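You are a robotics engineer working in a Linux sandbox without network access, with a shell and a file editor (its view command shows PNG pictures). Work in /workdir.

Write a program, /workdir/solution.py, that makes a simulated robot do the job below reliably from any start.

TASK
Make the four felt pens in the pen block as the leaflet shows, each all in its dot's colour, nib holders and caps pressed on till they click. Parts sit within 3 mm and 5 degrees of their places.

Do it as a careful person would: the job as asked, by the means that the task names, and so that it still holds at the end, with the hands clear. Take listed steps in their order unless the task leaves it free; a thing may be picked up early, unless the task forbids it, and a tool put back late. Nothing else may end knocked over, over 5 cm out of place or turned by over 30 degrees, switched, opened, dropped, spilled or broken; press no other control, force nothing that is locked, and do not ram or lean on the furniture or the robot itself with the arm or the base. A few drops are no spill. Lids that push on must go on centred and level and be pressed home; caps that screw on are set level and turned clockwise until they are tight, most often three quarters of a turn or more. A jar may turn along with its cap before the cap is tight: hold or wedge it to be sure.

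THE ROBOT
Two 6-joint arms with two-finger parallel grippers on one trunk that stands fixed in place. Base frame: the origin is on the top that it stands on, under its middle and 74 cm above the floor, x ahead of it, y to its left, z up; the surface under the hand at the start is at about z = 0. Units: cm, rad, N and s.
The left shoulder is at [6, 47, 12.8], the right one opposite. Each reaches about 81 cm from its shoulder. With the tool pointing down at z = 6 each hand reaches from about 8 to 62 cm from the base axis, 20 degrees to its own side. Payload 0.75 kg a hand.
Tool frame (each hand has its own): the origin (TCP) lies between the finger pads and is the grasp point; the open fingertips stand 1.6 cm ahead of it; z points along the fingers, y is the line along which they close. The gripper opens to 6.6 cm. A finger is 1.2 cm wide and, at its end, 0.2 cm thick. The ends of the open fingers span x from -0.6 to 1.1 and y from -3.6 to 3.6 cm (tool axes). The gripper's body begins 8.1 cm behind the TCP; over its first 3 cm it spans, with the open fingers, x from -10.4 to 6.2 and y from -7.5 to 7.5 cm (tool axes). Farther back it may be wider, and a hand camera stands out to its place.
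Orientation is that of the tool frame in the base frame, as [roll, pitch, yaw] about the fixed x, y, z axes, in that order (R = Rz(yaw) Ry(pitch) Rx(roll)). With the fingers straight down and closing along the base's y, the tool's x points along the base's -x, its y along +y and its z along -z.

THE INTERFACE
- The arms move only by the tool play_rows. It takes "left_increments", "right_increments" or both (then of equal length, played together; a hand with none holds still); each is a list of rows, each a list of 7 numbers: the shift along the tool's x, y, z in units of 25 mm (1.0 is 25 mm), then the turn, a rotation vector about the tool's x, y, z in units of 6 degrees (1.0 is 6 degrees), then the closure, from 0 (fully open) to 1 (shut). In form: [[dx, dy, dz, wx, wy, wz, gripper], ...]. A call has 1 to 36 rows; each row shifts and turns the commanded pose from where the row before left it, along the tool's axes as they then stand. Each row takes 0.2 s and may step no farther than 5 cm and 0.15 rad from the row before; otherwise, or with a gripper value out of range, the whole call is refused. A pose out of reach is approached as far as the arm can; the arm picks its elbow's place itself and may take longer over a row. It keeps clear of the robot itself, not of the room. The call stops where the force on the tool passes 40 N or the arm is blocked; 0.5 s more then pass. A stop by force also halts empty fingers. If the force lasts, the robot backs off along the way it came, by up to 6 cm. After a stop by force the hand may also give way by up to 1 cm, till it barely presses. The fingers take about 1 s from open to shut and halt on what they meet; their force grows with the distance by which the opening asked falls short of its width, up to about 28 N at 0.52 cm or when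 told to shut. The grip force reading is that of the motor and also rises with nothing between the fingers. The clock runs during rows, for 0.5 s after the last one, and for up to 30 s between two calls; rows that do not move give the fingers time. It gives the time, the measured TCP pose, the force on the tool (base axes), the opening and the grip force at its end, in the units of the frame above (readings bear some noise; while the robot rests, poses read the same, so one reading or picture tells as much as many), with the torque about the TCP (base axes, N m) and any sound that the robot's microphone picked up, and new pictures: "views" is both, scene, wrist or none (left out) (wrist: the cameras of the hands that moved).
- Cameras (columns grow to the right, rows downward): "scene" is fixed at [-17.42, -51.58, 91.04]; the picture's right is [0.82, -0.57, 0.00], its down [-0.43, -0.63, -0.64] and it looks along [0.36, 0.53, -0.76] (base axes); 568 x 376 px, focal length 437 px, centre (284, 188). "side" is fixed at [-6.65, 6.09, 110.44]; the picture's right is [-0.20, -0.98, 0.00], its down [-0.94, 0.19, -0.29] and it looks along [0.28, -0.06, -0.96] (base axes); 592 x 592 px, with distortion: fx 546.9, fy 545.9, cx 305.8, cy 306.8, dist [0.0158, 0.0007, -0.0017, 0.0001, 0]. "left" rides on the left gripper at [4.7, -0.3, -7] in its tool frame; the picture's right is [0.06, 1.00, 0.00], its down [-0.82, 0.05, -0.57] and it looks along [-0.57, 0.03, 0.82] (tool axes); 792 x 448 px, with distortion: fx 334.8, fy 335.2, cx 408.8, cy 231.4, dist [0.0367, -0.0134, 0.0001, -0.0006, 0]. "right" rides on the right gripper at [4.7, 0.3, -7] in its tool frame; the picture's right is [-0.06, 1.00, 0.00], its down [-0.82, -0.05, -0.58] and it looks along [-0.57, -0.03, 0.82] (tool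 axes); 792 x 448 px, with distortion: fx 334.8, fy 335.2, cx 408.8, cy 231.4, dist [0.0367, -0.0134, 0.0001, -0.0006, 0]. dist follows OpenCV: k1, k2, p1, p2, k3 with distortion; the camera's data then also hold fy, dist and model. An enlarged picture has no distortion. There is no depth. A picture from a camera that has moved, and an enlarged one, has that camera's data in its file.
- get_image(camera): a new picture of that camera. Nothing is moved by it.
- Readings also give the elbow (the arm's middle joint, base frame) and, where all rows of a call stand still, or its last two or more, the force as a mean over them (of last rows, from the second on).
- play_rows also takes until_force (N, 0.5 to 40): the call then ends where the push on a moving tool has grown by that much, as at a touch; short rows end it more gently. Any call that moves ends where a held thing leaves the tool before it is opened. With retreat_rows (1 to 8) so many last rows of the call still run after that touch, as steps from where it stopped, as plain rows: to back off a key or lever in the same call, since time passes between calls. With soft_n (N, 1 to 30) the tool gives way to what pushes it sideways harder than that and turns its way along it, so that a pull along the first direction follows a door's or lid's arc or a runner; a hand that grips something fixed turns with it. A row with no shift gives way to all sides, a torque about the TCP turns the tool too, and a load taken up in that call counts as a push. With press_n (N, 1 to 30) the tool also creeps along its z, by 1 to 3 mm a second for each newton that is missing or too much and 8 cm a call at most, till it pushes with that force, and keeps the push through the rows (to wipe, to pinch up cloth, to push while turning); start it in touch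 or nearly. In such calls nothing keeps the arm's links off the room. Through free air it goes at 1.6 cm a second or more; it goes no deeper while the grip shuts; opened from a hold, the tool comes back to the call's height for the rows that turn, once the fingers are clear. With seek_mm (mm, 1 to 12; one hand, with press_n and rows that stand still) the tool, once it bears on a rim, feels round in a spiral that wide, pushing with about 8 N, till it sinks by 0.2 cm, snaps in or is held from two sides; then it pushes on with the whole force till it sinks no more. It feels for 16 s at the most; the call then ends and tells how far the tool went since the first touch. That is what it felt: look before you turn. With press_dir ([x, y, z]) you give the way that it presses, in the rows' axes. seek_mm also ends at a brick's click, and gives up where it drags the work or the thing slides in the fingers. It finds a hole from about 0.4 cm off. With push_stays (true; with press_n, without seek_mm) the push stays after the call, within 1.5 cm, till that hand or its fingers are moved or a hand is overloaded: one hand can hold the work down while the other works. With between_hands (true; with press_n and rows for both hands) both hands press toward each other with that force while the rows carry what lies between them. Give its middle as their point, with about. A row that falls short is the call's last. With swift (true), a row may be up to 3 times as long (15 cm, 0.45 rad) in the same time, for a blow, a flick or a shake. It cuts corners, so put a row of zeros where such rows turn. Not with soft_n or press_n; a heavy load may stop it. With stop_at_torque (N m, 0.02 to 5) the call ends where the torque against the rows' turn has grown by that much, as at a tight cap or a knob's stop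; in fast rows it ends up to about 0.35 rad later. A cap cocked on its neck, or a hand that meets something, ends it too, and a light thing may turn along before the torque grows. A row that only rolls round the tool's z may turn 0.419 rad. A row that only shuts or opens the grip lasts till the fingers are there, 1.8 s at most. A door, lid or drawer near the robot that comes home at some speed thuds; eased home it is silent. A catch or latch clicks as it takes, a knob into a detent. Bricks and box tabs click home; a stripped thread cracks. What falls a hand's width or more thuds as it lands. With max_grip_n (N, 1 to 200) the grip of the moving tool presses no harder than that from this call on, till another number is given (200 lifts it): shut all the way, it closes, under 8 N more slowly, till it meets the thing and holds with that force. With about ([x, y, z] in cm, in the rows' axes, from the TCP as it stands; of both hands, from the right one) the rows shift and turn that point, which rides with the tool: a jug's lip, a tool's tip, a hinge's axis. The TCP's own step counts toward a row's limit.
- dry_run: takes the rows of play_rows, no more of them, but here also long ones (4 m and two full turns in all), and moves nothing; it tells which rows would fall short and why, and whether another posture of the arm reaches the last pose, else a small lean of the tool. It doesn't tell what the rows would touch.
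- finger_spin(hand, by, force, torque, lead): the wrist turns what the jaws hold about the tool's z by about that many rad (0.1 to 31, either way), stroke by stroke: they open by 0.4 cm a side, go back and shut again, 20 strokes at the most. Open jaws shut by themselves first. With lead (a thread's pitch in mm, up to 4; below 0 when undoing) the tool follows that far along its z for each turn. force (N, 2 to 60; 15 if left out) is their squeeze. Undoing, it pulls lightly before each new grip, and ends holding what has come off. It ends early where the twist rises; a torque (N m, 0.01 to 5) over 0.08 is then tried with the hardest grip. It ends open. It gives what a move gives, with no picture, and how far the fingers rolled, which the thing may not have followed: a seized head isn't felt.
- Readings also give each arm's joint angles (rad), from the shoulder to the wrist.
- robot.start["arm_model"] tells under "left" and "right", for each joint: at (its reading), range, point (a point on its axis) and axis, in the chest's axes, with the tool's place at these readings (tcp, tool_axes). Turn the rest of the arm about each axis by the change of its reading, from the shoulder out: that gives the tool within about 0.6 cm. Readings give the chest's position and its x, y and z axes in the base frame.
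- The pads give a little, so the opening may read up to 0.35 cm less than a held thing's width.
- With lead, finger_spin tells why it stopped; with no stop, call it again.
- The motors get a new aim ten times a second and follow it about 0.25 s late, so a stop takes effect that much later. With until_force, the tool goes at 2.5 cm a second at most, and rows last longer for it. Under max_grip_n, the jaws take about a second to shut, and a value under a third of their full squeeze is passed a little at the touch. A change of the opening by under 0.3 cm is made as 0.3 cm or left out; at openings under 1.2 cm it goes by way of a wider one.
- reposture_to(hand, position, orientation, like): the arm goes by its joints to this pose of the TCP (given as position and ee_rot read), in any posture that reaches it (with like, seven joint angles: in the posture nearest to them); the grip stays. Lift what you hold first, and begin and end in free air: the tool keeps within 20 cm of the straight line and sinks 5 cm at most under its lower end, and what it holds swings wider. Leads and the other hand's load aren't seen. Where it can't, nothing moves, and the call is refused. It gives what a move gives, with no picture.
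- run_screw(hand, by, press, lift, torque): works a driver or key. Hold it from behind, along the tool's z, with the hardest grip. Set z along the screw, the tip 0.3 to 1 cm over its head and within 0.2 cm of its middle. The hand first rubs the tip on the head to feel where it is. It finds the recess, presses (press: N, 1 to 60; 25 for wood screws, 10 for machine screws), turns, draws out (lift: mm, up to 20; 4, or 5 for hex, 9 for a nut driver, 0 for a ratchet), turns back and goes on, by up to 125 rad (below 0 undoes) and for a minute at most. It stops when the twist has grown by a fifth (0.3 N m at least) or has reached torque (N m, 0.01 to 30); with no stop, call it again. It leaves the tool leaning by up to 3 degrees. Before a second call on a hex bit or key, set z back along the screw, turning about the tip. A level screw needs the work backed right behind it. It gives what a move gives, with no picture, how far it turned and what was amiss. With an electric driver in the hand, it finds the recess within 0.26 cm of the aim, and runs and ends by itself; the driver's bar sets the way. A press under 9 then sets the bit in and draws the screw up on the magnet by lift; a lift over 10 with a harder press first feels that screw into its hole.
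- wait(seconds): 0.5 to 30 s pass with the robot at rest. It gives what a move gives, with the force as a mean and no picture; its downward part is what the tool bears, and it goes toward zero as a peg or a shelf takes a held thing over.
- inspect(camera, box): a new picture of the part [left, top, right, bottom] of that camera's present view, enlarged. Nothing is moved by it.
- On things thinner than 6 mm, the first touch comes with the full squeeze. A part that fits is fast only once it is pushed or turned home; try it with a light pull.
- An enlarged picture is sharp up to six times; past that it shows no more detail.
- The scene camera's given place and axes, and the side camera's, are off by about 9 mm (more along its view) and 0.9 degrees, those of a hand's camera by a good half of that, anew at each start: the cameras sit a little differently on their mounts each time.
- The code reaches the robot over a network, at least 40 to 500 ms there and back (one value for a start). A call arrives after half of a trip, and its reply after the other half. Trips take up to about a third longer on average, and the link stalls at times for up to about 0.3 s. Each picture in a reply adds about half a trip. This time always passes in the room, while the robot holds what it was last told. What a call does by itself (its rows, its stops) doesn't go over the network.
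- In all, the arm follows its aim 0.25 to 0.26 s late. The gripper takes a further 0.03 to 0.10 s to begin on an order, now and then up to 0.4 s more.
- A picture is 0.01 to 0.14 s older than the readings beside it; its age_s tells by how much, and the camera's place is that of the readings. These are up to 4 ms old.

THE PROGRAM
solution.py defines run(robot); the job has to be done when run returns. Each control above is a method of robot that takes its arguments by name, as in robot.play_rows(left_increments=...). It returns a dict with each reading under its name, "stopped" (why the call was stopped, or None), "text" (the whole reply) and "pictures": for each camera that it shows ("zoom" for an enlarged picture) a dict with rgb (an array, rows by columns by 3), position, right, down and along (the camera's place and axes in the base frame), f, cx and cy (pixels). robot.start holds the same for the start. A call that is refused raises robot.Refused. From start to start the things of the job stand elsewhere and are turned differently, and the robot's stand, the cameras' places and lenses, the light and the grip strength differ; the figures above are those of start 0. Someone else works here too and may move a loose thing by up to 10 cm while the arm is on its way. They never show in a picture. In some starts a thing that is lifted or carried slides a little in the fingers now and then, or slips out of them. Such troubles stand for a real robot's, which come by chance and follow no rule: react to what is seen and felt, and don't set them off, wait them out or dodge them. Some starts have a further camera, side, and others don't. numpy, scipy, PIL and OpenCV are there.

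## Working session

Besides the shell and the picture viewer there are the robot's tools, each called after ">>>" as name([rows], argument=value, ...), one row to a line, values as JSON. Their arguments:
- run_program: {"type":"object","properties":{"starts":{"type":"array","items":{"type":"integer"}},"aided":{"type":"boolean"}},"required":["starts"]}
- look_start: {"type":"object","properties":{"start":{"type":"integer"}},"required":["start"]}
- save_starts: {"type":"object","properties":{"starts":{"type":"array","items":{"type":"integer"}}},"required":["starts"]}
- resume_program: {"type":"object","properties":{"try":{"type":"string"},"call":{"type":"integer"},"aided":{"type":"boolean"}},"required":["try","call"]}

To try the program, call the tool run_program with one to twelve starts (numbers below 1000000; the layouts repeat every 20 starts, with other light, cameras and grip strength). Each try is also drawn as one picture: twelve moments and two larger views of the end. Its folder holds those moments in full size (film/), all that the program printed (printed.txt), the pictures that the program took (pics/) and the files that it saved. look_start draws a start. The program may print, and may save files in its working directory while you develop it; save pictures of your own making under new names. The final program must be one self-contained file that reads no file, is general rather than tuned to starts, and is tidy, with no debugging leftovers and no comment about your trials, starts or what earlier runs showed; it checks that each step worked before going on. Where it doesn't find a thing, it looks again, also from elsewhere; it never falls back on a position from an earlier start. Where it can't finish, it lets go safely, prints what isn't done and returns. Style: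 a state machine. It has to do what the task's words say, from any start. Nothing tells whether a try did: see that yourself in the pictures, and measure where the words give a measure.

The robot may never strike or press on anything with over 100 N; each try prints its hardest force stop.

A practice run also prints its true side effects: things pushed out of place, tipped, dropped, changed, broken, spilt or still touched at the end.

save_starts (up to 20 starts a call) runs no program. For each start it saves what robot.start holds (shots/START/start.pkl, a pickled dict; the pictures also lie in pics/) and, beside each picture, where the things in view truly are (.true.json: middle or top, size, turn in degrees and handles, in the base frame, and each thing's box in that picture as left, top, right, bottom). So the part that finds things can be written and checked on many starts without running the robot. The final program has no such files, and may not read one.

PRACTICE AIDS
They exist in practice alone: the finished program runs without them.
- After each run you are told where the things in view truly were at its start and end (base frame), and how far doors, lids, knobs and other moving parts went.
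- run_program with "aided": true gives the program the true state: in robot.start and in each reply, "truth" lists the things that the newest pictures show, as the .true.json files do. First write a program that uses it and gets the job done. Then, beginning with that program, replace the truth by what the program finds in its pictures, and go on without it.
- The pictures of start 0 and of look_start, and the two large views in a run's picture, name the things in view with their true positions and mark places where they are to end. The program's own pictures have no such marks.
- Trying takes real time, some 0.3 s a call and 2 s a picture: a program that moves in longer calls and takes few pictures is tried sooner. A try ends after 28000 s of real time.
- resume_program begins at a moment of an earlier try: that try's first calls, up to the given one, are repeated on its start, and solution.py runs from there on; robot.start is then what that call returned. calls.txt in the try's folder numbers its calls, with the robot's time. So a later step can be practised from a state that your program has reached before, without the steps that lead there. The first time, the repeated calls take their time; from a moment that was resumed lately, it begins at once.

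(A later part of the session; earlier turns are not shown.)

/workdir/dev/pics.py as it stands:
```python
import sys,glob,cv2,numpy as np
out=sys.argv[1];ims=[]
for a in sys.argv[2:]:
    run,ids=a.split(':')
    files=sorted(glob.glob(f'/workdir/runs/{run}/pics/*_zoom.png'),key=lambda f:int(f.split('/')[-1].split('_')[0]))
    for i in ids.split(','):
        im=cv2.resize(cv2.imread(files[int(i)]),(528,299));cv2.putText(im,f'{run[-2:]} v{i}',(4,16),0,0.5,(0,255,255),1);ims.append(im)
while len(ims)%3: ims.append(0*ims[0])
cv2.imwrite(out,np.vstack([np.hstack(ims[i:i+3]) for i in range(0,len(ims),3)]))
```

View /tmp/sb.png

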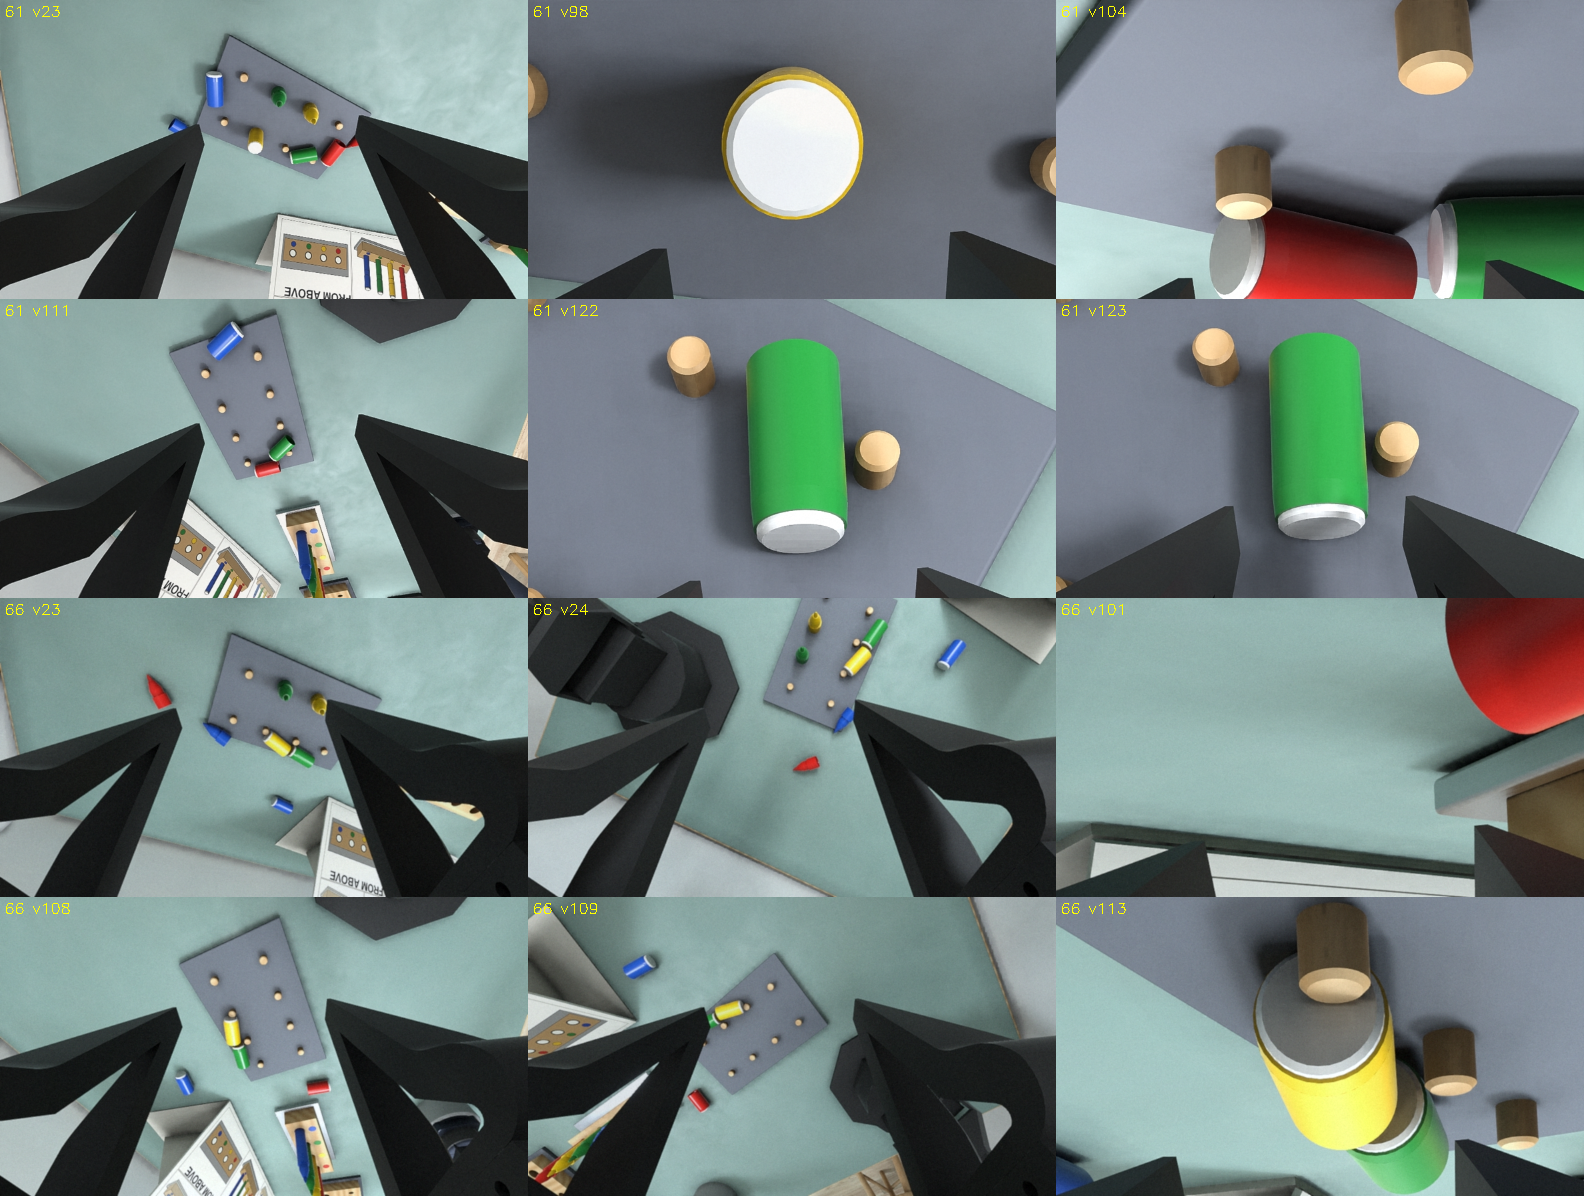

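>>> run_program(starts=[74,75,77,79,87,90,92,96,123457,500003,777018,999991])

```text
start 74: the program ran to its end; ended at 942 s after 543 calls; force stops 0; side effects: none; picture: runs/028_start74/film.png
truly, at the start (base frame, cm): red pen barrel middle [35.6, 30.1, 5.3], turned -87.0 degrees; red ink core middle [28.3, 34.8, 5.7], turned -87.0 degrees; yellow pen barrel middle [35.1, 40.1, 5.3], turned -87.0 degrees; yellow ink core middle [28.8, 24.8, 5.7], turned -87.0 degrees; green pen barrel middle [35.8, 25.2, 5.3], turned -87.0 degrees; green ink core middle [28.1, 39.8, 5.7], turned -87.0 degrees; blue pen barrel middle [35.3, 35.1, 5.3], turned -87.0 degrees; blue ink core middle [28.6, 29.8, 5.7], turned -87.0 degrees; red nib holder middle [21.8, -38.7, 0.9], turned -135.0 degrees; red jumbo cap middle [46.3, -26.8, 1.1], turned -108.0 degrees; yellow nib holder middle [27.8, -27.8, 1.6], turned -104.0 degrees; yellow jumbo cap middle [35.5, -35.5, 2.8], turned -90.0 degrees; green nib holder middle [33.5, -32.3, 1.7], turned -32.0 degrees; green jumbo cap middle [31.3, -28.0, 1.8], turned 97.0 degrees; blue nib holder middle [22.2, -45.8, 0.8], turned 97.0 degrees; blue jumbo cap middle [44.2, -31.0, 1.1], turned 138.0 degrees
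truly, at the end (base frame, cm): red pen barrel middle [32.4, 6.7, 5.5], turned -156.0 degrees; red ink core middle [32.5, 6.8, 6.3], turned 128.0 degrees; yellow pen barrel middle [32.4, 1.9, 5.5], turned -4.0 degrees; yellow ink core middle [32.4, 1.9, 6.3], turned 31.0 degrees; green pen barrel middle [32.4, -2.9, 5.5], turned 112.0 degrees; green ink core middle [32.3, -3.0, 6.3], turned 5.0 degrees; blue pen barrel middle [32.4, -7.7, 5.5], turned 105.0 degrees; blue ink core middle [32.4, -7.7, 6.3], turned 10.0 degrees; red nib holder middle [32.4, 6.7, 11.3], turned 101.0 degrees; red jumbo cap middle [32.4, 6.7, 12.6], turned -90.0 degrees; yellow nib holder middle [32.4, 1.9, 11.3], turned 104.0 degrees; yellow jumbo cap middle [32.4, 1.9, 12.6], turned 161.0 degrees; green nib holder middle [32.4, -2.9, 11.3], turned -136.0 degrees; green jumbo cap middle [32.4, -2.9, 12.6], turned -106.0 degrees; blue nib holder middle [32.4, -7.7, 11.3], turned -74.0 degrees; blue jumbo cap middle [32.4, -7.7, 12.6], turned 55.0 degrees
All four pens are made.

start 75: the program ran to its end; ended at 976 s after 553 calls; force stops 0; side effects: none; picture: runs/028_start75/film.png
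truly, at the start (base frame, cm): red pen barrel middle [35.5, 34.5, 5.3], turned -90.0 degrees; red ink core middle [28.5, 39.5, 5.7], turned -90.0 degrees; yellow pen barrel middle [35.5, 44.5, 5.3], turned -90.0 degrees; yellow ink core middle [28.5, 29.5, 5.7], turned -90.0 degrees; green pen barrel middle [35.5, 29.5, 5.3], turned -90.0 degrees; green ink core middle [28.5, 44.5, 5.7], turned -90.0 degrees; blue pen barrel middle [35.5, 39.5, 5.3], turned -90.0 degrees; blue ink core middle [28.5, 34.5, 5.7], turned -90.0 degrees; red nib holder middle [42.7, -22.1, 0.9], turned -50.0 degrees; red jumbo cap middle [11.2, -19.0, 1.1], turned -95.0 degrees; yellow nib holder middle [31.4, -22.2, 1.6], turned 41.0 degrees; yellow jumbo cap middle [33.1, -31.8, 1.9], turned 73.0 degrees; green nib holder middle [28.5, -30.5, 3.1], turned -90.0 degrees; green jumbo cap middle [31.1, -25.8, 1.9], turned 156.0 degrees; blue nib holder middle [21.4, -13.4, 0.9], turned -87.0 degrees; blue jumbo cap middle [23.6, -43.1, 1.1], turned -154.0 degrees
truly, at the end (base frame, cm): red pen barrel middle [32.4, 11.7, 5.5], turned 150.0 degrees; red ink core middle [32.5, 11.7, 6.3], turned 73.0 degrees; yellow pen barrel middle [32.4, 7.0, 5.5], turned 131.0 degrees; yellow ink core middle [32.5, 6.9, 6.3], turned 101.0 degrees; green pen barrel middle [32.4, 2.2, 5.5], turned -135.0 degrees; green ink core middle [32.3, 2.2, 6.3], turned -136.0 degrees; blue pen barrel middle [32.4, -2.6, 5.5], turned 105.0 degrees; blue ink core middle [32.4, -2.6, 6.3], turned 14.0 degrees; red nib holder middle [32.4, 11.7, 11.3], turned -80.0 degrees; red jumbo cap middle [32.4, 11.7, 12.6], turned -88.0 degrees; yellow nib holder middle [32.4, 7.0, 11.3], turned 75.0 degrees; yellow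 jumbo cap middle [32.4, 7.0, 12.6], turned -106.0 degrees; green nib holder middle [32.4, 2.2, 11.2], turned -152.0 degrees; green jumbo cap middle [32.4, 2.2, 12.6], turned -106.0 degrees; blue nib holder middle [32.4, -2.6, 11.3], turned -64.0 degrees; blue jumbo cap middle [32.4, -2.6, 12.6], turned -51.0 degrees
All four pens are made.

start 77: the program ran to its end; ended at 1063 s after 590 calls; force stops 0; side effects: none; picture: runs/028_start77/film.png
truly, at the start (base frame, cm): red pen barrel middle [35.1, 19.5, 5.3], turned -93.0 degrees; red ink core middle [28.4, 24.8, 5.7], turned -93.0 degrees; yellow pen barrel middle [35.6, 29.5, 5.3], turned -93.0 degrees; yellow ink core middle [27.9, 14.8, 5.7], turned -93.0 degrees; green pen barrel middle [34.9, 14.5, 5.3], turned -93.0 degrees; green ink core middle [28.6, 29.8, 5.7], turned -93.0 degrees; blue pen barrel middle [35.4, 24.5, 5.3], turned -93.0 degrees; blue ink core middle [28.1, 19.8, 5.7], turned -93.0 degrees; red nib holder middle [32.1, -52.5, 1.6], turned -108.0 degrees; red jumbo cap middle [43.0, -30.0, 1.1], turned 27.0 degrees; yellow nib holder middle [28.5, -40.5, 3.1], turned -90.0 degrees; yellow jumbo cap middle [33.4, -45.4, 1.8], turned 151.0 degrees; green nib holder middle [26.6, -45.1, 1.6], turned -171.0 degrees; green jumbo cap middle [33.1, -40.4, 1.9], turned -54.0 degrees; blue nib holder middle [29.1, -23.4, 0.8], turned -149.0 degrees; blue jumbo cap middle [28.7, -57.9, 1.1], turned -154.0 degrees
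truly, at the end (base frame, cm): red pen barrel middle [32.4, -3.3, 5.5], turned -112.0 degrees; red ink core middle [32.4, -3.2, 6.3], turned 116.0 degrees; yellow pen barrel middle [32.3, -8.1, 5.5], turned 106.0 degrees; yellow ink core middle [32.3, -8.2, 6.3], turned 17.0 degrees; green pen barrel middle [32.4, -12.9, 5.5], turned -73.0 degrees; green ink core middle [32.5, -12.9, 6.3], turned 9.0 degrees; blue pen barrel middle [32.4, -17.6, 5.5], turned 6.0 degrees; blue ink core middle [32.3, -17.7, 6.3], turned -56.0 degrees; red nib holder middle [32.4, -3.3, 11.3], turned -56.0 degrees; red jumbo cap middle [32.4, -3.3, 12.6], turned -52.0 degrees; yellow nib holder middle [32.3, -8.1, 11.3], turned 169.0 degrees; yellow jumbo cap middle [32.3, -8.1, 12.6], turned -75.0 degrees; green nib holder middle [32.4, -12.9, 11.3], turned 75.0 degrees; green jumbo cap middle [32.4, -12.9, 12.6], turned -142.0 degrees; blue nib holder middle [32.4, -17.6, 11.2], turned -54.0 degrees; blue jumbo cap middle [32.4, -17.6, 12.6], turned -38.0 degrees
Setback: the green cap is not where it was.
All four pens are made.

start 79: the program ran to its end; ended at 1237 s after 610 calls; force stops 0; side effects: none; picture: runs/028_start79/film.png
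truly, at the start (base frame, cm): red pen barrel middle [34.4, 14.9, 5.3], turned -83.0 degrees; red ink core middle [26.8, 19.1, 5.7], turned -83.0 degrees; yellow pen barrel middle [33.2, 24.8, 5.3], turned -83.0 degrees; yellow ink core middle [28.0, 9.1, 5.7], turned -83.0 degrees; green pen barrel middle [34.9, 9.9, 5.3], turned -83.0 degrees; green ink core middle [26.3, 24.0, 5.7], turned -83.0 degrees; blue pen barrel middle [33.8, 19.9, 5.3], turned -83.0 degrees; blue ink core middle [27.4, 14.1, 5.7], turned -83.0 degrees; red nib holder middle [44.1, -50.7, 0.9], turned -105.0 degrees; red jumbo cap middle [43.8, -29.3, 1.1], turned -104.0 degrees; yellow nib holder middle [31.6, -42.3, 1.6], turned 124.0 degrees; yellow jumbo cap middle [38.2, -48.8, 1.8], turned -58.0 degrees; green nib holder middle [34.0, -47.9, 1.7], turned 31.0 degrees; green jumbo cap middle [38.0, -42.7, 1.8], turned 2.0 degrees; blue nib holder middle [43.4, -61.1, 0.9], turned -46.0 degrees; blue jumbo cap middle [16.9, -65.2, 1.1], turned -126.0 degrees
truly, at the end (base frame, cm): red pen barrel middle [32.4, -8.2, 5.5], turned -93.0 degrees; red ink core middle [32.4, -8.3, 6.3], turned 17.0 degrees; yellow pen barrel middle [32.4, -13.0, 5.5], turned 7.0 degrees; yellow ink core middle [32.4, -13.0, 6.3], turned -114.0 degrees; green pen barrel middle [32.4, -17.8, 5.5], turned 112.0 degrees; green ink core middle [32.5, -17.8, 6.3], turned -39.0 degrees; blue pen barrel middle [32.3, -22.6, 5.5], turned 15.0 degrees; blue ink core middle [32.3, -22.6, 6.3], turned 106.0 degrees; red nib holder middle [32.4, -8.2, 11.2], turned 55.0 degrees; red jumbo cap middle [32.4, -8.2, 12.6], turned 139.0 degrees; yellow nib holder middle [32.4, -13.0, 11.3], turned -135.0 degrees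; yellow jumbo cap middle [32.4, -13.1, 12.6], turned -76.0 degrees; green nib holder middle [32.4, -17.8, 11.3], turned -46.0 degrees; green jumbo cap middle [32.4, -17.8, 12.6], turned -63.0 degrees; blue nib holder middle [32.3, -22.6, 11.3], turned -35.0 degrees; blue jumbo cap middle [32.3, -22.6, 12.6], turned -68.0 degrees
All four pens are made.

start 87: the program ran to its end; ended at 978 s after 558 calls; force stops 0; side effects: none; picture: runs/028_start87/film.png
truly, at the start (base frame, cm): red pen barrel middle [35.2, 34.9, 5.3], turned -93.0 degrees; red ink core middle [28.5, 40.3, 5.7], turned -93.0 degrees; yellow pen barrel middle [35.8, 44.9, 5.3], turned -93.0 degrees; yellow ink core middle [28.0, 30.3, 5.7], turned -93.0 degrees; green pen barrel middle [35.0, 29.9, 5.3], turned -93.0 degrees; green ink core middle [28.8, 45.3, 5.7], turned -93.0 degrees; blue pen barrel middle [35.5, 39.9, 5.3], turned -93.0 degrees; blue ink core middle [28.2, 35.3, 5.7], turned -93.0 degrees; red nib holder middle [45.1, -41.1, 0.9], turned -88.0 degrees; red jumbo cap middle [24.4, -35.1, 1.8], turned 84.0 degrees; yellow nib holder middle [29.6, -29.1, 1.6], turned -119.0 degrees; yellow jumbo cap middle [34.7, -31.7, 2.8], turned -83.0 degrees; green nib holder middle [27.8, -32.6, 3.1], turned -83.0 degrees; green jumbo cap middle [34.1, -26.7, 2.8], turned -83.0 degrees; blue nib holder middle [33.8, -42.1, 1.0], turned -26.0 degrees; blue jumbo cap middle [28.4, -14.5, 1.1], turned 3.0 degrees
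truly, at the end (base frame, cm): red pen barrel middle [32.4, 11.7, 5.5], turned -3.0 degrees; red ink core middle [32.4, 11.8, 6.3], turned -24.0 degrees; yellow pen barrel middle [32.4, 7.0, 5.5], turned -20.0 degrees; yellow ink core middle [32.4, 6.9, 6.3], turned -43.0 degrees; green pen barrel middle [32.4, 2.1, 5.5], turned 48.0 degrees; green ink core middle [32.4, 2.1, 6.3], turned -166.0 degrees; blue pen barrel middle [32.3, -2.7, 5.5], turned 104.0 degrees; blue ink core middle [32.3, -2.8, 6.3], turned 104.0 degrees; red nib holder middle [32.4, 11.7, 11.3], turned -45.0 degrees; red jumbo cap middle [32.4, 11.7, 12.6], turned 35.0 degrees; yellow nib holder middle [32.4, 7.0, 11.3], turned -79.0 degrees; yellow jumbo cap middle [32.4, 7.0, 12.6], turned 177.0 degrees; green nib holder middle [32.4, 2.1, 11.3], turned 146.0 degrees; green jumbo cap middle [32.4, 2.1, 12.6], turned 136.0 degrees; blue nib holder middle [32.3, -2.7, 11.3], turned -43.0 degrees; blue jumbo cap middle [32.3, -2.7, 12.6], turned -67.0 degrees
All four pens are made.

start 90: the program ran to its end; ended at 999 s after 573 calls; force stops 0; side effects: none; picture: runs/028_start90/film.png
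truly, at the start (base frame, cm): red pen barrel middle [29.5, 30.1, 5.3], turned -90.0 degrees; red ink core middle [22.6, 35.2, 5.7], turned -90.0 degrees; yellow pen barrel middle [29.6, 40.1, 5.3], turned -90.0 degrees; yellow ink core middle [22.5, 25.2, 5.7], turned -90.0 degrees; green pen barrel middle [29.5, 25.1, 5.3], turned -90.0 degrees; green ink core middle [22.6, 40.2, 5.7], turned -90.0 degrees; blue pen barrel middle [29.6, 35.1, 5.3], turned -90.0 degrees; blue ink core middle [22.5, 30.2, 5.7], turned -90.0 degrees; red nib holder middle [16.1, -13.7, 0.9], turned -60.0 degrees; red jumbo cap middle [10.0, -21.9, 1.1], turned -104.0 degrees; yellow nib holder middle [21.3, -31.8, 1.6], turned 176.0 degrees; yellow jumbo cap middle [26.7, -33.1, 1.8], turned -175.0 degrees; green nib holder middle [32.6, -35.5, 1.6], turned -24.0 degrees; green jumbo cap middle [30.5, -30.5, 2.8], turned -90.0 degrees; blue nib holder middle [21.1, -43.7, 1.7], turned -126.0 degrees; blue jumbo cap middle [40.3, -39.5, 1.1], turned -175.0 degrees
truly, at the end (base frame, cm): red pen barrel middle [27.5, 6.8, 5.5], turned 21.0 degrees; red ink core middle [27.4, 6.7, 6.3], turned -39.0 degrees; yellow pen barrel middle [27.4, 1.9, 5.5], turned 2.0 degrees; yellow ink core middle [27.4, 1.9, 6.3], turned -44.0 degrees; green pen barrel middle [27.5, -2.9, 5.5], turned 43.0 degrees; green ink core middle [27.4, -2.8, 6.3], turned -47.0 degrees; blue pen barrel middle [27.4, -7.7, 5.5], turned 48.0 degrees; red nib holder middle [27.5, 6.8, 11.3], turned 95.0 degrees; red jumbo cap middle [27.5, 6.7, 12.6], turned -119.0 degrees; yellow nib holder middle [27.4, 1.9, 11.3], turned 164.0 degrees; yellow jumbo cap middle [27.4, 1.9, 12.6], turned -75.0 degrees; green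 nib holder middle [27.5, -2.9, 11.3], turned -106.0 degrees; green jumbo cap middle [27.5, -2.9, 12.6], turned 140.0 degrees; blue nib holder middle [27.4, -7.7, 11.3], turned -53.0 degrees; blue jumbo cap middle [27.4, -7.7, 12.6], turned -41.0 degrees; barrel board middle [25.6, 33.1, 1.4], turned -91.0 degrees
All four pens are made.

start 92: the program ran to its end; ended at 1097 s after 566 calls; force stops 0; side effects: none; picture: runs/028_start92/film.png
truly, at the start (base frame, cm): red pen barrel middle [29.2, 19.5, 5.3], turned -91.0 degrees; red ink core middle [22.3, 24.7, 5.7], turned -91.0 degrees; yellow pen barrel middle [29.4, 29.5, 5.3], turned -91.0 degrees; yellow ink core middle [22.1, 14.7, 5.7], turned -91.0 degrees; green pen barrel middle [29.1, 14.5, 5.3], turned -91.0 degrees; green ink core middle [22.4, 29.7, 5.7], turned -91.0 degrees; blue pen barrel middle [29.3, 24.5, 5.3], turned -91.0 degrees; blue ink core middle [22.2, 19.7, 5.7], turned -91.0 degrees; red nib holder middle [34.9, -55.7, 0.9], turned -170.0 degrees; red jumbo cap middle [40.1, -16.1, 1.1], turned 104.0 degrees; yellow nib holder middle [23.5, -40.5, 3.1], turned -90.0 degrees; yellow jumbo cap middle [28.3, -47.7, 1.9], turned 163.0 degrees; green nib holder middle [23.5, -45.5, 3.1], turned -90.0 degrees; green jumbo cap middle [30.5, -40.5, 2.8], turned -90.0 degrees; blue nib holder middle [22.3, -61.0, 0.9], turned -98.0 degrees; blue jumbo cap middle [37.8, -27.6, 1.1], turned 15.0 degrees
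truly, at the end (base frame, cm): red pen barrel middle [27.4, -3.3, 5.5], turned -30.0 degrees; red ink core middle [27.3, -3.2, 6.3], turned 2.0 degrees; yellow pen barrel middle [27.4, -8.0, 5.5], turned 75.0 degrees; yellow ink core middle [27.4, -8.0, 6.3], turned -19.0 degrees; green pen barrel middle [27.4, -12.9, 5.5], turned 98.0 degrees; green ink core middle [27.5, -12.9, 6.3], turned -62.0 degrees; blue pen barrel middle [27.5, -17.8, 5.5], turned 15.0 degrees; blue ink core middle [27.5, -17.7, 6.3], turned -57.0 degrees; red nib holder middle [27.4, -3.3, 11.3], turned -15.0 degrees; red jumbo cap middle [27.4, -3.3, 12.6], turned -92.0 degrees; yellow nib holder middle [27.4, -8.0, 11.3], turned 149.0 degrees; yellow jumbo cap middle [27.4, -8.0, 12.6], turned -94.0 degrees; green nib holder middle [27.4, -12.9, 11.3], turned 169.0 degrees; green jumbo cap middle [27.4, -12.9, 12.6], turned 160.0 degrees; blue nib holder middle [27.5, -17.7, 11.3], turned -28.0 degrees; blue jumbo cap middle [27.5, -17.7, 12.6], turned -54.0 degrees
Setback: the red cap is not where it was.
All four pens are made.

start 96: the program ran to its end; ended at 1007 s after 563 calls; force stops 0; side effects: none; picture: runs/028_start96/film.png
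truly, at the start (base frame, cm): red pen barrel middle [35.0, 35.9, 5.3], turned -88.0 degrees; red ink core middle [27.9, 40.7, 5.7], turned -88.0 degrees; yellow pen barrel middle [34.7, 45.9, 5.3], turned -88.0 degrees; yellow ink core middle [28.2, 30.7, 5.7], turned -88.0 degrees; green pen barrel middle [35.2, 30.9, 5.3], turned -88.0 degrees; green ink core middle [27.7, 45.7, 5.7], turned -88.0 degrees; blue pen barrel middle [34.9, 40.9, 5.3], turned -88.0 degrees; blue ink core middle [28.0, 35.7, 5.7], turned -88.0 degrees; red nib holder middle [43.0, -41.9, 0.9], turned -47.0 degrees; red jumbo cap middle [28.8, -15.4, 1.8], turned -58.0 degrees; yellow nib holder middle [27.7, -22.8, 1.6], turned 153.0 degrees; yellow jumbo cap middle [33.4, -26.3, 1.8], turned 116.0 degrees; green nib holder middle [29.2, -27.7, 3.1], turned -94.0 degrees; green jumbo cap middle [36.5, -23.1, 2.8], turned -94.0 degrees; blue nib holder middle [45.7, -34.5, 0.9], turned -115.0 degrees; blue jumbo cap middle [19.9, -42.0, 1.1], turned 109.0 degrees
truly, at the end (base frame, cm): red pen barrel middle [32.4, 11.7, 5.5], turned 2.0 degrees; red ink core middle [32.4, 11.7, 6.3], turned -28.0 degrees; yellow pen barrel middle [32.3, 7.0, 5.5], turned -18.0 degrees; green pen barrel middle [32.3, 2.1, 5.5], turned 42.0 degrees; green ink core middle [32.4, 2.2, 6.3], turned -145.0 degrees; blue pen barrel middle [32.3, -2.8, 5.5], turned 108.0 degrees; blue ink core middle [32.3, -2.8, 6.3], turned 17.0 degrees; red nib holder middle [32.4, 11.7, 11.3], turned -40.0 degrees; red jumbo cap middle [32.4, 11.7, 12.6], turned -85.0 degrees; yellow nib holder middle [32.3, 7.0, 11.3], turned -96.0 degrees; yellow jumbo cap middle [32.3, 7.0, 12.6], turned -172.0 degrees; green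 nib holder middle [32.3, 2.1, 11.3], turned 146.0 degrees; green jumbo cap middle [32.3, 2.1, 12.6], turned 98.0 degrees; blue nib holder middle [32.3, -2.8, 11.3], turned -44.0 degrees; blue jumbo cap middle [32.3, -2.7, 12.6], turned -96.0 degrees; barrel board middle [31.4, 38.3, 1.4], turned -88.0 degrees
All four pens are made.

start 123457: the program ran to its end; ended at 998 s after 577 calls; force stops 0; side effects: none; picture: runs/028_start123457/film.png
truly, at the start (base frame, cm): red pen barrel middle [35.1, 19.5, 5.3], turned -93.0 degrees; red ink core middle [28.4, 24.8, 5.7], turned -93.0 degrees; yellow pen barrel middle [35.6, 29.5, 5.3], turned -93.0 degrees; yellow ink core middle [27.9, 14.8, 5.7], turned -93.0 degrees; green pen barrel middle [34.9, 14.5, 5.3], turned -93.0 degrees; green ink core middle [28.6, 29.8, 5.7], turned -93.0 degrees; blue pen barrel middle [35.4, 24.5, 5.3], turned -93.0 degrees; blue ink core middle [28.1, 19.8, 5.7], turned -93.0 degrees; red nib holder middle [32.1, -52.5, 1.6], turned -108.0 degrees; red jumbo cap middle [43.0, -30.0, 1.1], turned 27.0 degrees; yellow nib holder middle [28.5, -40.5, 3.1], turned -90.0 degrees; yellow jumbo cap middle [33.4, -45.4, 1.8], turned 151.0 degrees; green nib holder middle [26.6, -45.1, 1.6], turned -171.0 degrees; green jumbo cap middle [33.1, -40.4, 1.9], turned -54.0 degrees; blue nib holder middle [29.1, -23.4, 0.8], turned -149.0 degrees; blue jumbo cap middle [28.7, -57.9, 1.1], turned -154.0 degrees
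truly, at the end (base frame, cm): red pen barrel middle [32.4, -3.2, 5.5], turned -112.0 degrees; red ink core middle [32.4, -3.2, 6.3], turned 116.0 degrees; yellow pen barrel middle [32.4, -8.1, 5.5], turned 104.0 degrees; yellow ink core middle [32.4, -8.1, 6.3], turned 15.0 degrees; green pen barrel middle [32.5, -12.9, 5.5], turned -73.0 degrees; green ink core middle [32.4, -13.0, 6.3], turned -42.0 degrees; blue pen barrel middle [32.4, -17.7, 5.5], turned 7.0 degrees; blue ink core middle [32.4, -17.8, 6.3], turned -55.0 degrees; red nib holder middle [32.4, -3.2, 11.3], turned -53.0 degrees; red jumbo cap middle [32.4, -3.2, 12.6], turned -52.0 degrees; yellow nib holder middle [32.4, -8.1, 11.3], turned 169.0 degrees; yellow jumbo cap middle [32.4, -8.1, 12.6], turned -75.0 degrees; green nib holder middle [32.4, -12.9, 11.3], turned 105.0 degrees; green jumbo cap middle [32.4, -13.0, 12.6], turned -87.0 degrees; blue nib holder middle [32.4, -17.7, 11.3], turned -55.0 degrees; blue jumbo cap middle [32.4, -17.7, 12.6], turned -39.0 degrees
All four pens are made.

start 500003: the program ran to its end; ended at 949 s after 572 calls; force stops 0; side effects: none; picture: runs/028_start500003/film.png
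truly, at the start (base frame, cm): red pen barrel middle [29.7, 35.5, 5.3], turned -83.0 degrees; red ink core middle [22.1, 39.6, 5.7], turned -83.0 degrees; yellow pen barrel middle [28.5, 45.4, 5.3], turned -83.0 degrees; yellow ink core middle [23.3, 29.7, 5.7], turned -83.0 degrees; green pen barrel middle [30.3, 30.5, 5.3], turned -83.0 degrees; green ink core middle [21.6, 44.6, 5.7], turned -83.0 degrees; blue pen barrel middle [29.1, 40.5, 5.3], turned -83.0 degrees; blue ink core middle [22.7, 34.7, 5.7], turned -83.0 degrees; red nib holder middle [28.9, -40.3, 0.8], turned -56.0 degrees; red jumbo cap middle [33.7, -10.5, 1.1], turned 155.0 degrees; yellow nib holder middle [23.5, -25.5, 3.1], turned -90.0 degrees; yellow jumbo cap middle [30.5, -30.5, 2.8], turned -90.0 degrees; green nib holder middle [23.5, -30.5, 3.1], turned -90.0 degrees; green jumbo cap middle [27.2, -24.8, 1.9], turned 159.0 degrees; blue nib holder middle [37.8, -17.8, 0.9], turned -135.0 degrees; blue jumbo cap middle [41.1, -36.3, 1.1], turned -17.0 degrees
truly, at the end (base frame, cm): red pen barrel middle [27.4, 11.7, 5.5], turned 154.0 degrees; red ink core middle [27.4, 11.7, 6.3], turned 142.0 degrees; yellow pen barrel middle [27.4, 6.9, 5.5], turned -157.0 degrees; yellow ink core middle [27.4, 7.0, 6.3], turned 162.0 degrees; green pen barrel middle [27.5, 2.1, 5.5], turned -125.0 degrees; green ink core middle [27.4, 2.1, 6.3], turned 145.0 degrees; blue pen barrel middle [27.3, -2.8, 5.5], turned 172.0 degrees; blue ink core middle [27.3, -2.7, 6.3], turned -27.0 degrees; red nib holder middle [27.4, 11.7, 11.3], turned 77.0 degrees; red jumbo cap middle [27.4, 11.7, 12.6], turned -77.0 degrees; yellow nib holder middle [27.4, 6.9, 11.3], turned -180.0 degrees;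 yellow jumbo cap middle [27.4, 6.9, 12.6], turned 149.0 degrees; green nib holder middle [27.5, 2.1, 11.3], turned -42.0 degrees; green jumbo cap middle [27.5, 2.1, 12.6], turned -74.0 degrees; blue nib holder middle [27.4, -2.7, 11.3], turned -53.0 degrees; blue jumbo cap middle [27.4, -2.7, 12.6], turned -100.0 degrees
Setback: the blue barrel sticks on its way in.
All four pens are made.

start 777018: the program ran to its end; ended at 851 s after 497 calls; force stops 0; side effects: none; picture: runs/028_start777018/film.png
truly, at the start (base frame, cm): red pen barrel middle [37.1, 27.0, 5.3], turned -62.0 degrees; red ink core middle [28.5, 28.1, 5.7], turned -62.0 degrees; yellow pen barrel middle [32.4, 35.8, 5.3], turned -62.0 degrees; yellow ink core middle [33.2, 19.3, 5.7], turned -62.0 degrees; green pen barrel middle [39.4, 22.6, 5.3], turned -62.0 degrees; green ink core middle [26.2, 32.5, 5.7], turned -62.0 degrees; blue pen barrel middle [34.7, 31.4, 5.3], turned -62.0 degrees; blue ink core middle [30.9, 23.7, 5.7], turned -62.0 degrees; red nib holder middle [45.5, -48.2, 0.8], turned -23.0 degrees; red jumbo cap middle [27.0, -54.8, 1.1], turned 115.0 degrees; yellow nib holder middle [29.1, -35.8, 3.1], turned -88.0 degrees; yellow jumbo cap middle [38.5, -41.7, 1.8], turned -51.0 degrees; green nib holder middle [33.1, -38.6, 1.6], turned -29.0 degrees; green jumbo cap middle [34.7, -33.0, 1.8], turned -56.0 degrees; blue nib holder middle [42.5, -21.0, 0.9], turned 146.0 degrees; blue jumbo cap middle [54.0, -31.3, 1.1], turned -150.0 degrees
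truly, at the end (base frame, cm): red pen barrel middle [32.4, 1.8, 5.5], turned 49.0 degrees; red ink core middle [32.4, 1.8, 6.3], turned 53.0 degrees; yellow pen barrel middle [32.4, -3.1, 5.5], turned 25.0 degrees; yellow ink core middle [32.4, -3.1, 6.3], turned -75.0 degrees; green pen barrel middle [32.5, -7.8, 5.5], turned 131.0 degrees; green ink core middle [32.5, -7.8, 6.3], turned 43.0 degrees; blue pen barrel middle [32.4, -12.7, 5.5], turned 5.0 degrees; blue ink core middle [32.4, -12.7, 6.3], turned 12.0 degrees; red nib holder middle [32.4, 1.8, 11.3], turned -24.0 degrees; red jumbo cap middle [32.4, 1.8, 12.6], turned -61.0 degrees; yellow nib holder middle [32.4, -3.1, 11.3], turned -17.0 degrees; yellow jumbo cap middle [32.3, -3.1, 12.7], turned -76.0 degrees; green nib holder middle [32.5, -7.8, 11.3], turned -75.0 degrees; green jumbo cap middle [32.4, -7.9, 12.6], turned -75.0 degrees; blue nib holder middle [32.4, -12.7, 11.3], turned -57.0 degrees; blue jumbo cap middle [32.4, -12.7, 12.6], turned -61.0 degrees
All four pens are made.

start 999991: the program ran to its end; ended at 1248 s after 569 calls; force stops 0; side effects: none; picture: runs/028_start999991/film.png
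truly, at the start (base frame, cm): red pen barrel middle [29.4, 25.1, 5.3], turned -92.0 degrees; red ink core middle [22.6, 30.3, 5.7], turned -92.0 degrees; yellow pen barrel middle [29.8, 35.1, 5.3], turned -92.0 degrees; yellow ink core middle [22.2, 20.3, 5.7], turned -92.0 degrees; green pen barrel middle [29.2, 20.1, 5.3], turned -92.0 degrees; green ink core middle [22.8, 35.3, 5.7], turned -92.0 degrees; blue pen barrel middle [29.6, 30.1, 5.3], turned -92.0 degrees; blue ink core middle [22.4, 25.3, 5.7], turned -92.0 degrees; red nib holder middle [38.6, -38.5, 0.8], turned -2.0 degrees; red jumbo cap middle [43.7, -28.7, 1.1], turned -175.0 degrees; yellow nib holder middle [27.5, -41.1, 1.6], turned 37.0 degrees; yellow jumbo cap middle [23.3, -32.7, 1.8], turned 37.0 degrees; green nib holder middle [22.2, -42.0, 1.6], turned -54.0 degrees; green jumbo cap middle [30.5, -35.5, 2.8], turned -90.0 degrees; blue nib holder middle [33.7, -53.2, 0.9], turned -23.0 degrees; blue jumbo cap middle [15.1, -20.2, 1.1], turned 164.0 degrees
truly, at the end (base frame, cm): red pen barrel middle [27.4, 1.8, 5.5], turned 164.0 degrees; red ink core middle [27.4, 1.8, 6.3], turned -47.0 degrees; yellow pen barrel middle [27.4, -3.0, 5.5], turned -122.0 degrees; yellow ink core middle [27.3, -3.1, 6.3], turned -1.0 degrees; green pen barrel middle [27.4, -7.8, 5.5], turned -14.0 degrees; green ink core middle [27.4, -7.9, 6.3], turned -24.0 degrees; blue pen barrel middle [27.4, -12.7, 5.5], turned 88.0 degrees; blue ink core middle [27.4, -12.6, 6.3], turned -35.0 degrees; red nib holder middle [27.4, 1.7, 11.3], turned -25.0 degrees; red jumbo cap middle [27.4, 1.7, 12.6], turned -106.0 degrees; yellow nib holder middle [27.4, -3.1, 11.3], turned -74.0 degrees; yellow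 jumbo cap middle [27.4, -3.1, 12.6], turned -105.0 degrees; green nib holder middle [27.4, -7.8, 11.3], turned -68.0 degrees; green jumbo cap middle [27.4, -7.8, 12.6], turned 169.0 degrees; blue nib holder middle [27.4, -12.7, 11.3], turned -16.0 degrees; blue jumbo cap middle [27.4, -12.7, 12.6], turned -39.0 degrees
All four pens are made.
```

```bash
cd /workdir; for s in 90 96 500003 77 92; do echo == $s; awk '{print $1,$2,$4}' runs/028_start$s/calls.txt | grep -n inspect | awk '{printf "%d:%s ", NR-1, $2}' | cut -c1-1400; echo; done; A=""; for s in 74 75 77 79 87 90 92 96 123457 500003 777018 999991; do A="$A 028_start$s:-1"; done; python3 dev/pics.py /tmp/ends.png $A
```

```text
== 90
0:13.6 1:15.9 2:17.8 3:22.3 4:24.4 5:26.2 6:33.9 7:36.4 8:38.9 9:47.9 10:53.4 11:55.8 12:58.7 13:61.0 14:70.3 15:72.5 16:75.2 17:90.5 18:93.4 19:97.0 20:99.7 21:106.8 22:108.8 23:111.3 24:115.0 25:117.9 26:148.7 27:150.9 28:166.5 29:169.8 30:172.7 31:180.9 32:186.1 33:188.2 34:198.3 35:202.0 36:204.9 37:220.3 38:226.6 39:228.7 40:238.3 41:241.6 42:244.5 43:258.2 44:264.2 45:266.4 46:276.3 47:279.8 48:282.7 49:291.8 50:295.8 51:297.9 52:311.2 53:315.0 54:318.7 55:330.4 56:336.0 57:338.1 58:348.1 59:351.2 60:354.9 61:364.4 62:368.6 63:370.7 64:380.8 65:384.3 66:387.9 67:399.8 68:404.6 69:406.6 70:415.1 71:418.5 72:421.9 73:432.4 74:443.5 75:445.6 76:457.6 77:462.3 78:466.4 79:478.6 80:492.8 81:535.0 82:537.1 83:555.8 84:562.5 85:567.4 86:576.2 87:581.0 88:590.3 89:596.2 90:609.1 91:640.0 92:642.1 93:648.7 94:665.4 95:667.6 96:680.7 97:685.2 98:689.2 99:705.1 100:723.6 101:725.7 102:741.8 103:745.3 104:748.7 105:766.2 106:775.3 107:777.5 108:792.7 109:797.0 110:801.0 111:826.0 112:834.5 113:836.6 114:849.3 115:854.3 116:857.7 117:870.9 118:879.2 119:881.4 120:895.9 121:900.2 122:904.2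 123:915.2 124:933.0 125:935.2 126:946.3 127:951.2 128:955.2 129:970.9 130:981.5 131:991.2 

== 96
0:13.9 1:16.4 2:18.9 3:21.7 4:25.9 5:29.0 6:39.7 7:42.1 8:45.2 9:55.3 10:61.0 11:63.8 12:67.2 13:70.0 14:79.0 15:81.4 16:83.5 17:97.2 18:100.6 19:105.4 20:108.3 21:115.8 22:118.4 23:121.4 24:124.9 25:127.7 26:154.3 27:157.0 28:161.2 29:167.5 30:171.1 31:174.2 32:185.5 33:188.0 34:200.5 35:204.4 36:207.8 37:217.6 38:223.2 39:225.6 40:238.1 41:241.8 42:245.1 43:255.3 44:261.7 45:264.2 46:277.9 47:281.8 48:285.1 49:293.8 50:299.7 51:302.1 52:312.6 53:316.2 54:319.6 55:332.2 56:341.9 57:344.3 58:355.1 59:358.6 60:362.3 61:372.4 62:378.6 63:381.0 64:391.5 65:394.9 66:398.6 67:408.5 68:413.1 69:415.5 70:426.1 71:429.8 72:433.6 73:443.7 74:448.9 75:451.3 76:460.8 77:464.2 78:467.9 79:478.2 80:487.9 81:490.3 82:505.2 83:509.1 84:513.2 85:521.3 86:527.5 87:532.6 88:537.7 89:544.1 90:551.7 91:559.4 92:573.3 93:585.4 94:587.8 95:603.2 96:608.2 97:612.8 98:630.2 99:638.1 100:640.5 101:652.0 102:656.1 103:660.0 104:677.4 105:690.2 106:692.6 107:708.2 108:712.9 109:717.2 110:736.1 111:743.0 112:745.4 113:762.2 114:768.1 115:772.6 116:788.4 117:798.7 118:801.1 119:813.5 120:817.3 121:821.1 122:834.7 123:847.0 124:849.4 125:870.4 126:875.9 127:880.4 128:892.3 129:904.4 130:906.8 131:914.1 132:939.6 133:942.1 134:957.0 135:961.7 136:966.2 137:979.5 138:989.6 139:999.1 

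== 500003
0:12.0 1:14.4 2:17.2 3:21.2 4:23.5 5:25.6 6:28.3 7:38.6 8:41.7 9:51.5 10:53.6 11:57.7 12:61.4 13:63.7 14:74.3 15:76.6 16:78.7 17:92.5 18:95.4 19:99.1 20:101.8 21:108.9 22:111.0 23:113.5 24:116.8 25:119.3 26:150.4 27:152.8 28:169.5 29:174.5 30:177.4 31:196.4 32:199.7 33:202.9 34:211.3 35:216.9 36:219.2 37:227.8 38:231.3 39:234.2 40:242.5 41:248.4 42:250.6 43:262.6 44:265.9 45:269.0 46:278.0 47:287.5 48:289.7 49:304.5 50:307.8 51:310.7 52:318.9 53:327.9 54:330.0 55:342.1 56:345.8 57:349.5 58:358.9 59:367.6 60:369.8 61:379.9 62:383.1 63:386.6 64:395.8 65:403.4 66:405.5 67:420.0 68:423.3 69:426.9 70:437.4 71:442.1 72:444.2 73:457.3 74:460.6 75:463.9 76:475.7 77:485.7 78:487.9 79:499.9 80:503.7 81:507.3 82:524.6 83:531.1 84:533.3 85:543.6 86:546.9 87:550.3 88:564.1 89:579.2 90:584.5 91:586.7 92:601.1 93:607.8 94:613.0 95:621.3 96:629.4 97:634.1 98:646.9 99:660.0 100:662.2 101:669.0 102:692.6 103:694.8 104:710.2 105:714.5 106:718.5 107:734.5 108:745.4 109:747.5 110:764.5 111:770.2 112:774.4 113:789.4 114:796.8 115:799.0 116:811.4 117:815.1 118:818.5 119:834.1 120:839.8 121:842.0 122:853.5 123:859.6 124:864.3 125:879.1 126:886.9 127:889.0 128:902.4 129:906.6 130:910.6 131:923.2 132:932.5 133:941.8 

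== 77
0:12.9 1:15.4 2:17.5 3:21.3 4:24.3 5:34.0 6:35.9 7:37.9 8:40.7 9:49.2 10:53.8 11:56.1 12:59.3 13:62.1 14:72.0 15:74.4 16:76.6 17:91.5 18:94.7 19:98.9 20:101.6 21:109.0 22:111.3 23:113.9 24:115.6 25:118.2 26:152.3 27:155.9 28:159.1 29:171.0 30:173.3 31:186.0 32:190.4 33:194.0 34:204.8 35:218.8 36:221.0 37:231.7 38:237.0 39:240.8 40:250.0 41:259.4 42:261.6 43:274.0 44:277.8 45:280.9 46:289.3 47:294.1 48:296.3 49:307.8 50:311.4 51:314.4 52:323.9 53:336.2 54:338.4 55:350.2 56:356.9 57:362.2 58:371.5 59:381.7 60:383.9 61:394.7 62:399.8 63:404.1 64:415.9 65:421.1 66:423.3 67:433.3 68:437.6 69:441.7 70:451.6 71:458.0 72:460.1 73:471.1 74:474.3 75:477.7 76:488.3 77:498.1 78:500.3 79:513.6 80:519.4 81:523.6 82:544.0 83:551.1 84:553.3 85:564.1 86:567.8 87:571.5 88:589.7 89:613.6 90:615.8 91:622.7 92:642.4 93:644.6 94:659.4 95:663.8 96:667.8 97:684.0 98:697.5 99:699.6 100:706.5 101:735.9 102:738.1 103:752.9 104:758.4 105:762.9 106:780.8 107:791.8 108:794.0 109:809.6 110:814.2 111:818.3 112:829.6 113:837.8 114:840.0 115:853.9 116:858.2 117:862.5 118:880.7 119:887.6 120:896.5 121:899.2 122:902.8 123:906.3 124:914.6 125:918.2 126:921.0 127:924.2 128:926.3 129:937.1 130:945.1 131:954.9 132:957.2 133:970.4 134:974.7 135:978.9 136:994.7 137:1001.6 138:1003.8 139:1015.8 140:1020.3 141:1024.4 142:1038.5 143:1046.9 144:1056.1 

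== 92
0:14.3 1:17.1 2:19.6 3:23.8 4:26.8 5:30.4 6:41.0 7:44.4 8:47.0 9:57.9 10:60.8 11:68.1 12:70.8 13:73.3 14:83.9 15:86.7 16:89.2 17:105.4 18:108.9 19:113.3 20:116.4 21:124.2 22:127.3 23:130.5 24:133.2 25:136.6 26:176.3 27:179.1 28:194.2 29:199.2 30:203.5 31:219.9 32:228.6 33:231.2 34:245.8 35:250.1 36:253.9 37:265.9 38:274.1 39:276.7 40:290.4 41:294.4 42:298.2 43:307.4 44:313.4 45:316.0 46:326.2 47:330.2 48:333.9 49:344.6 50:358.4 51:361.0 52:374.9 53:383.4 54:389.5 55:400.0 56:409.6 57:412.2 58:423.1 59:431.2 60:437.6 61:448.4 62:457.8 63:460.4 64:471.0 65:475.9 66:480.6 67:499.9 68:505.6 69:508.2 70:518.8 71:522.5 72:526.6 73:537.1 74:547.9 75:550.5 76:566.3 77:573.1 78:578.2 79:596.3 80:612.7 81:619.9 82:622.5 83:634.7 84:639.2 85:643.3 86:667.1 87:674.5 88:677.1 89:688.7 90:693.2 91:697.2 92:722.9 93:732.4 94:735.0 95:749.3 96:755.6 97:760.9 98:779.1 99:789.4 100:799.5 101:802.7 102:806.4 103:810.7 104:820.2 105:824.2 106:827.4 107:831.0 108:833.3 109:844.6 110:853.2 111:864.5 112:867.2 113:888.6 114:894.4 115:899.8 116:920.6 117:927.8 118:930.5 119:946.1 120:951.8 121:957.4 122:971.8 123:981.0 124:983.6 125:996.8 126:1001.1 127:1005.1 128:1019.5 129:1027.2 130:1029.9 131:1046.1 132:1052.9 133:1057.8 134:1070.7 135:1079.5 136:1089.8 
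```

View /tmp/ends.png

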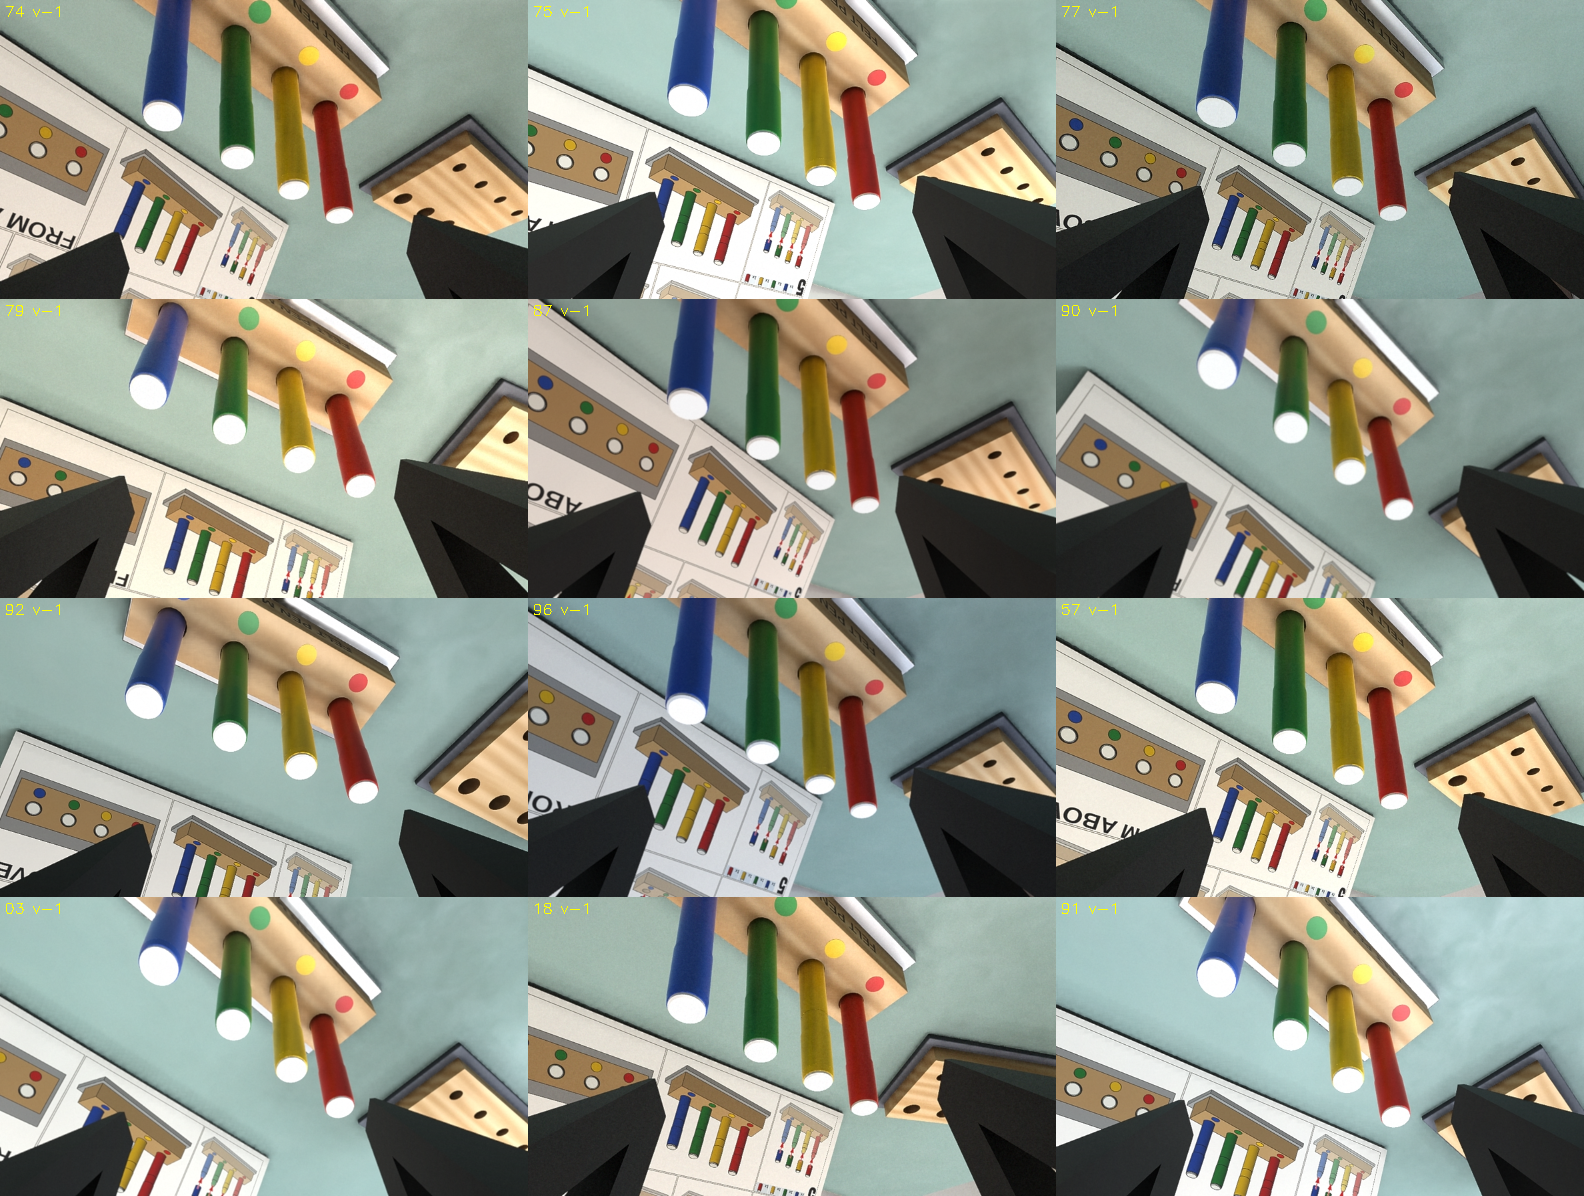

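```bash
cd /workdir; python3 dev/pics.py /tmp/c.png 028_start90:55,102,103 028_start96:73,95,96 028_start500003:30,31,33 028_start77:22,119,126 028_start92:22,99,106
```

```text
(no output)
```

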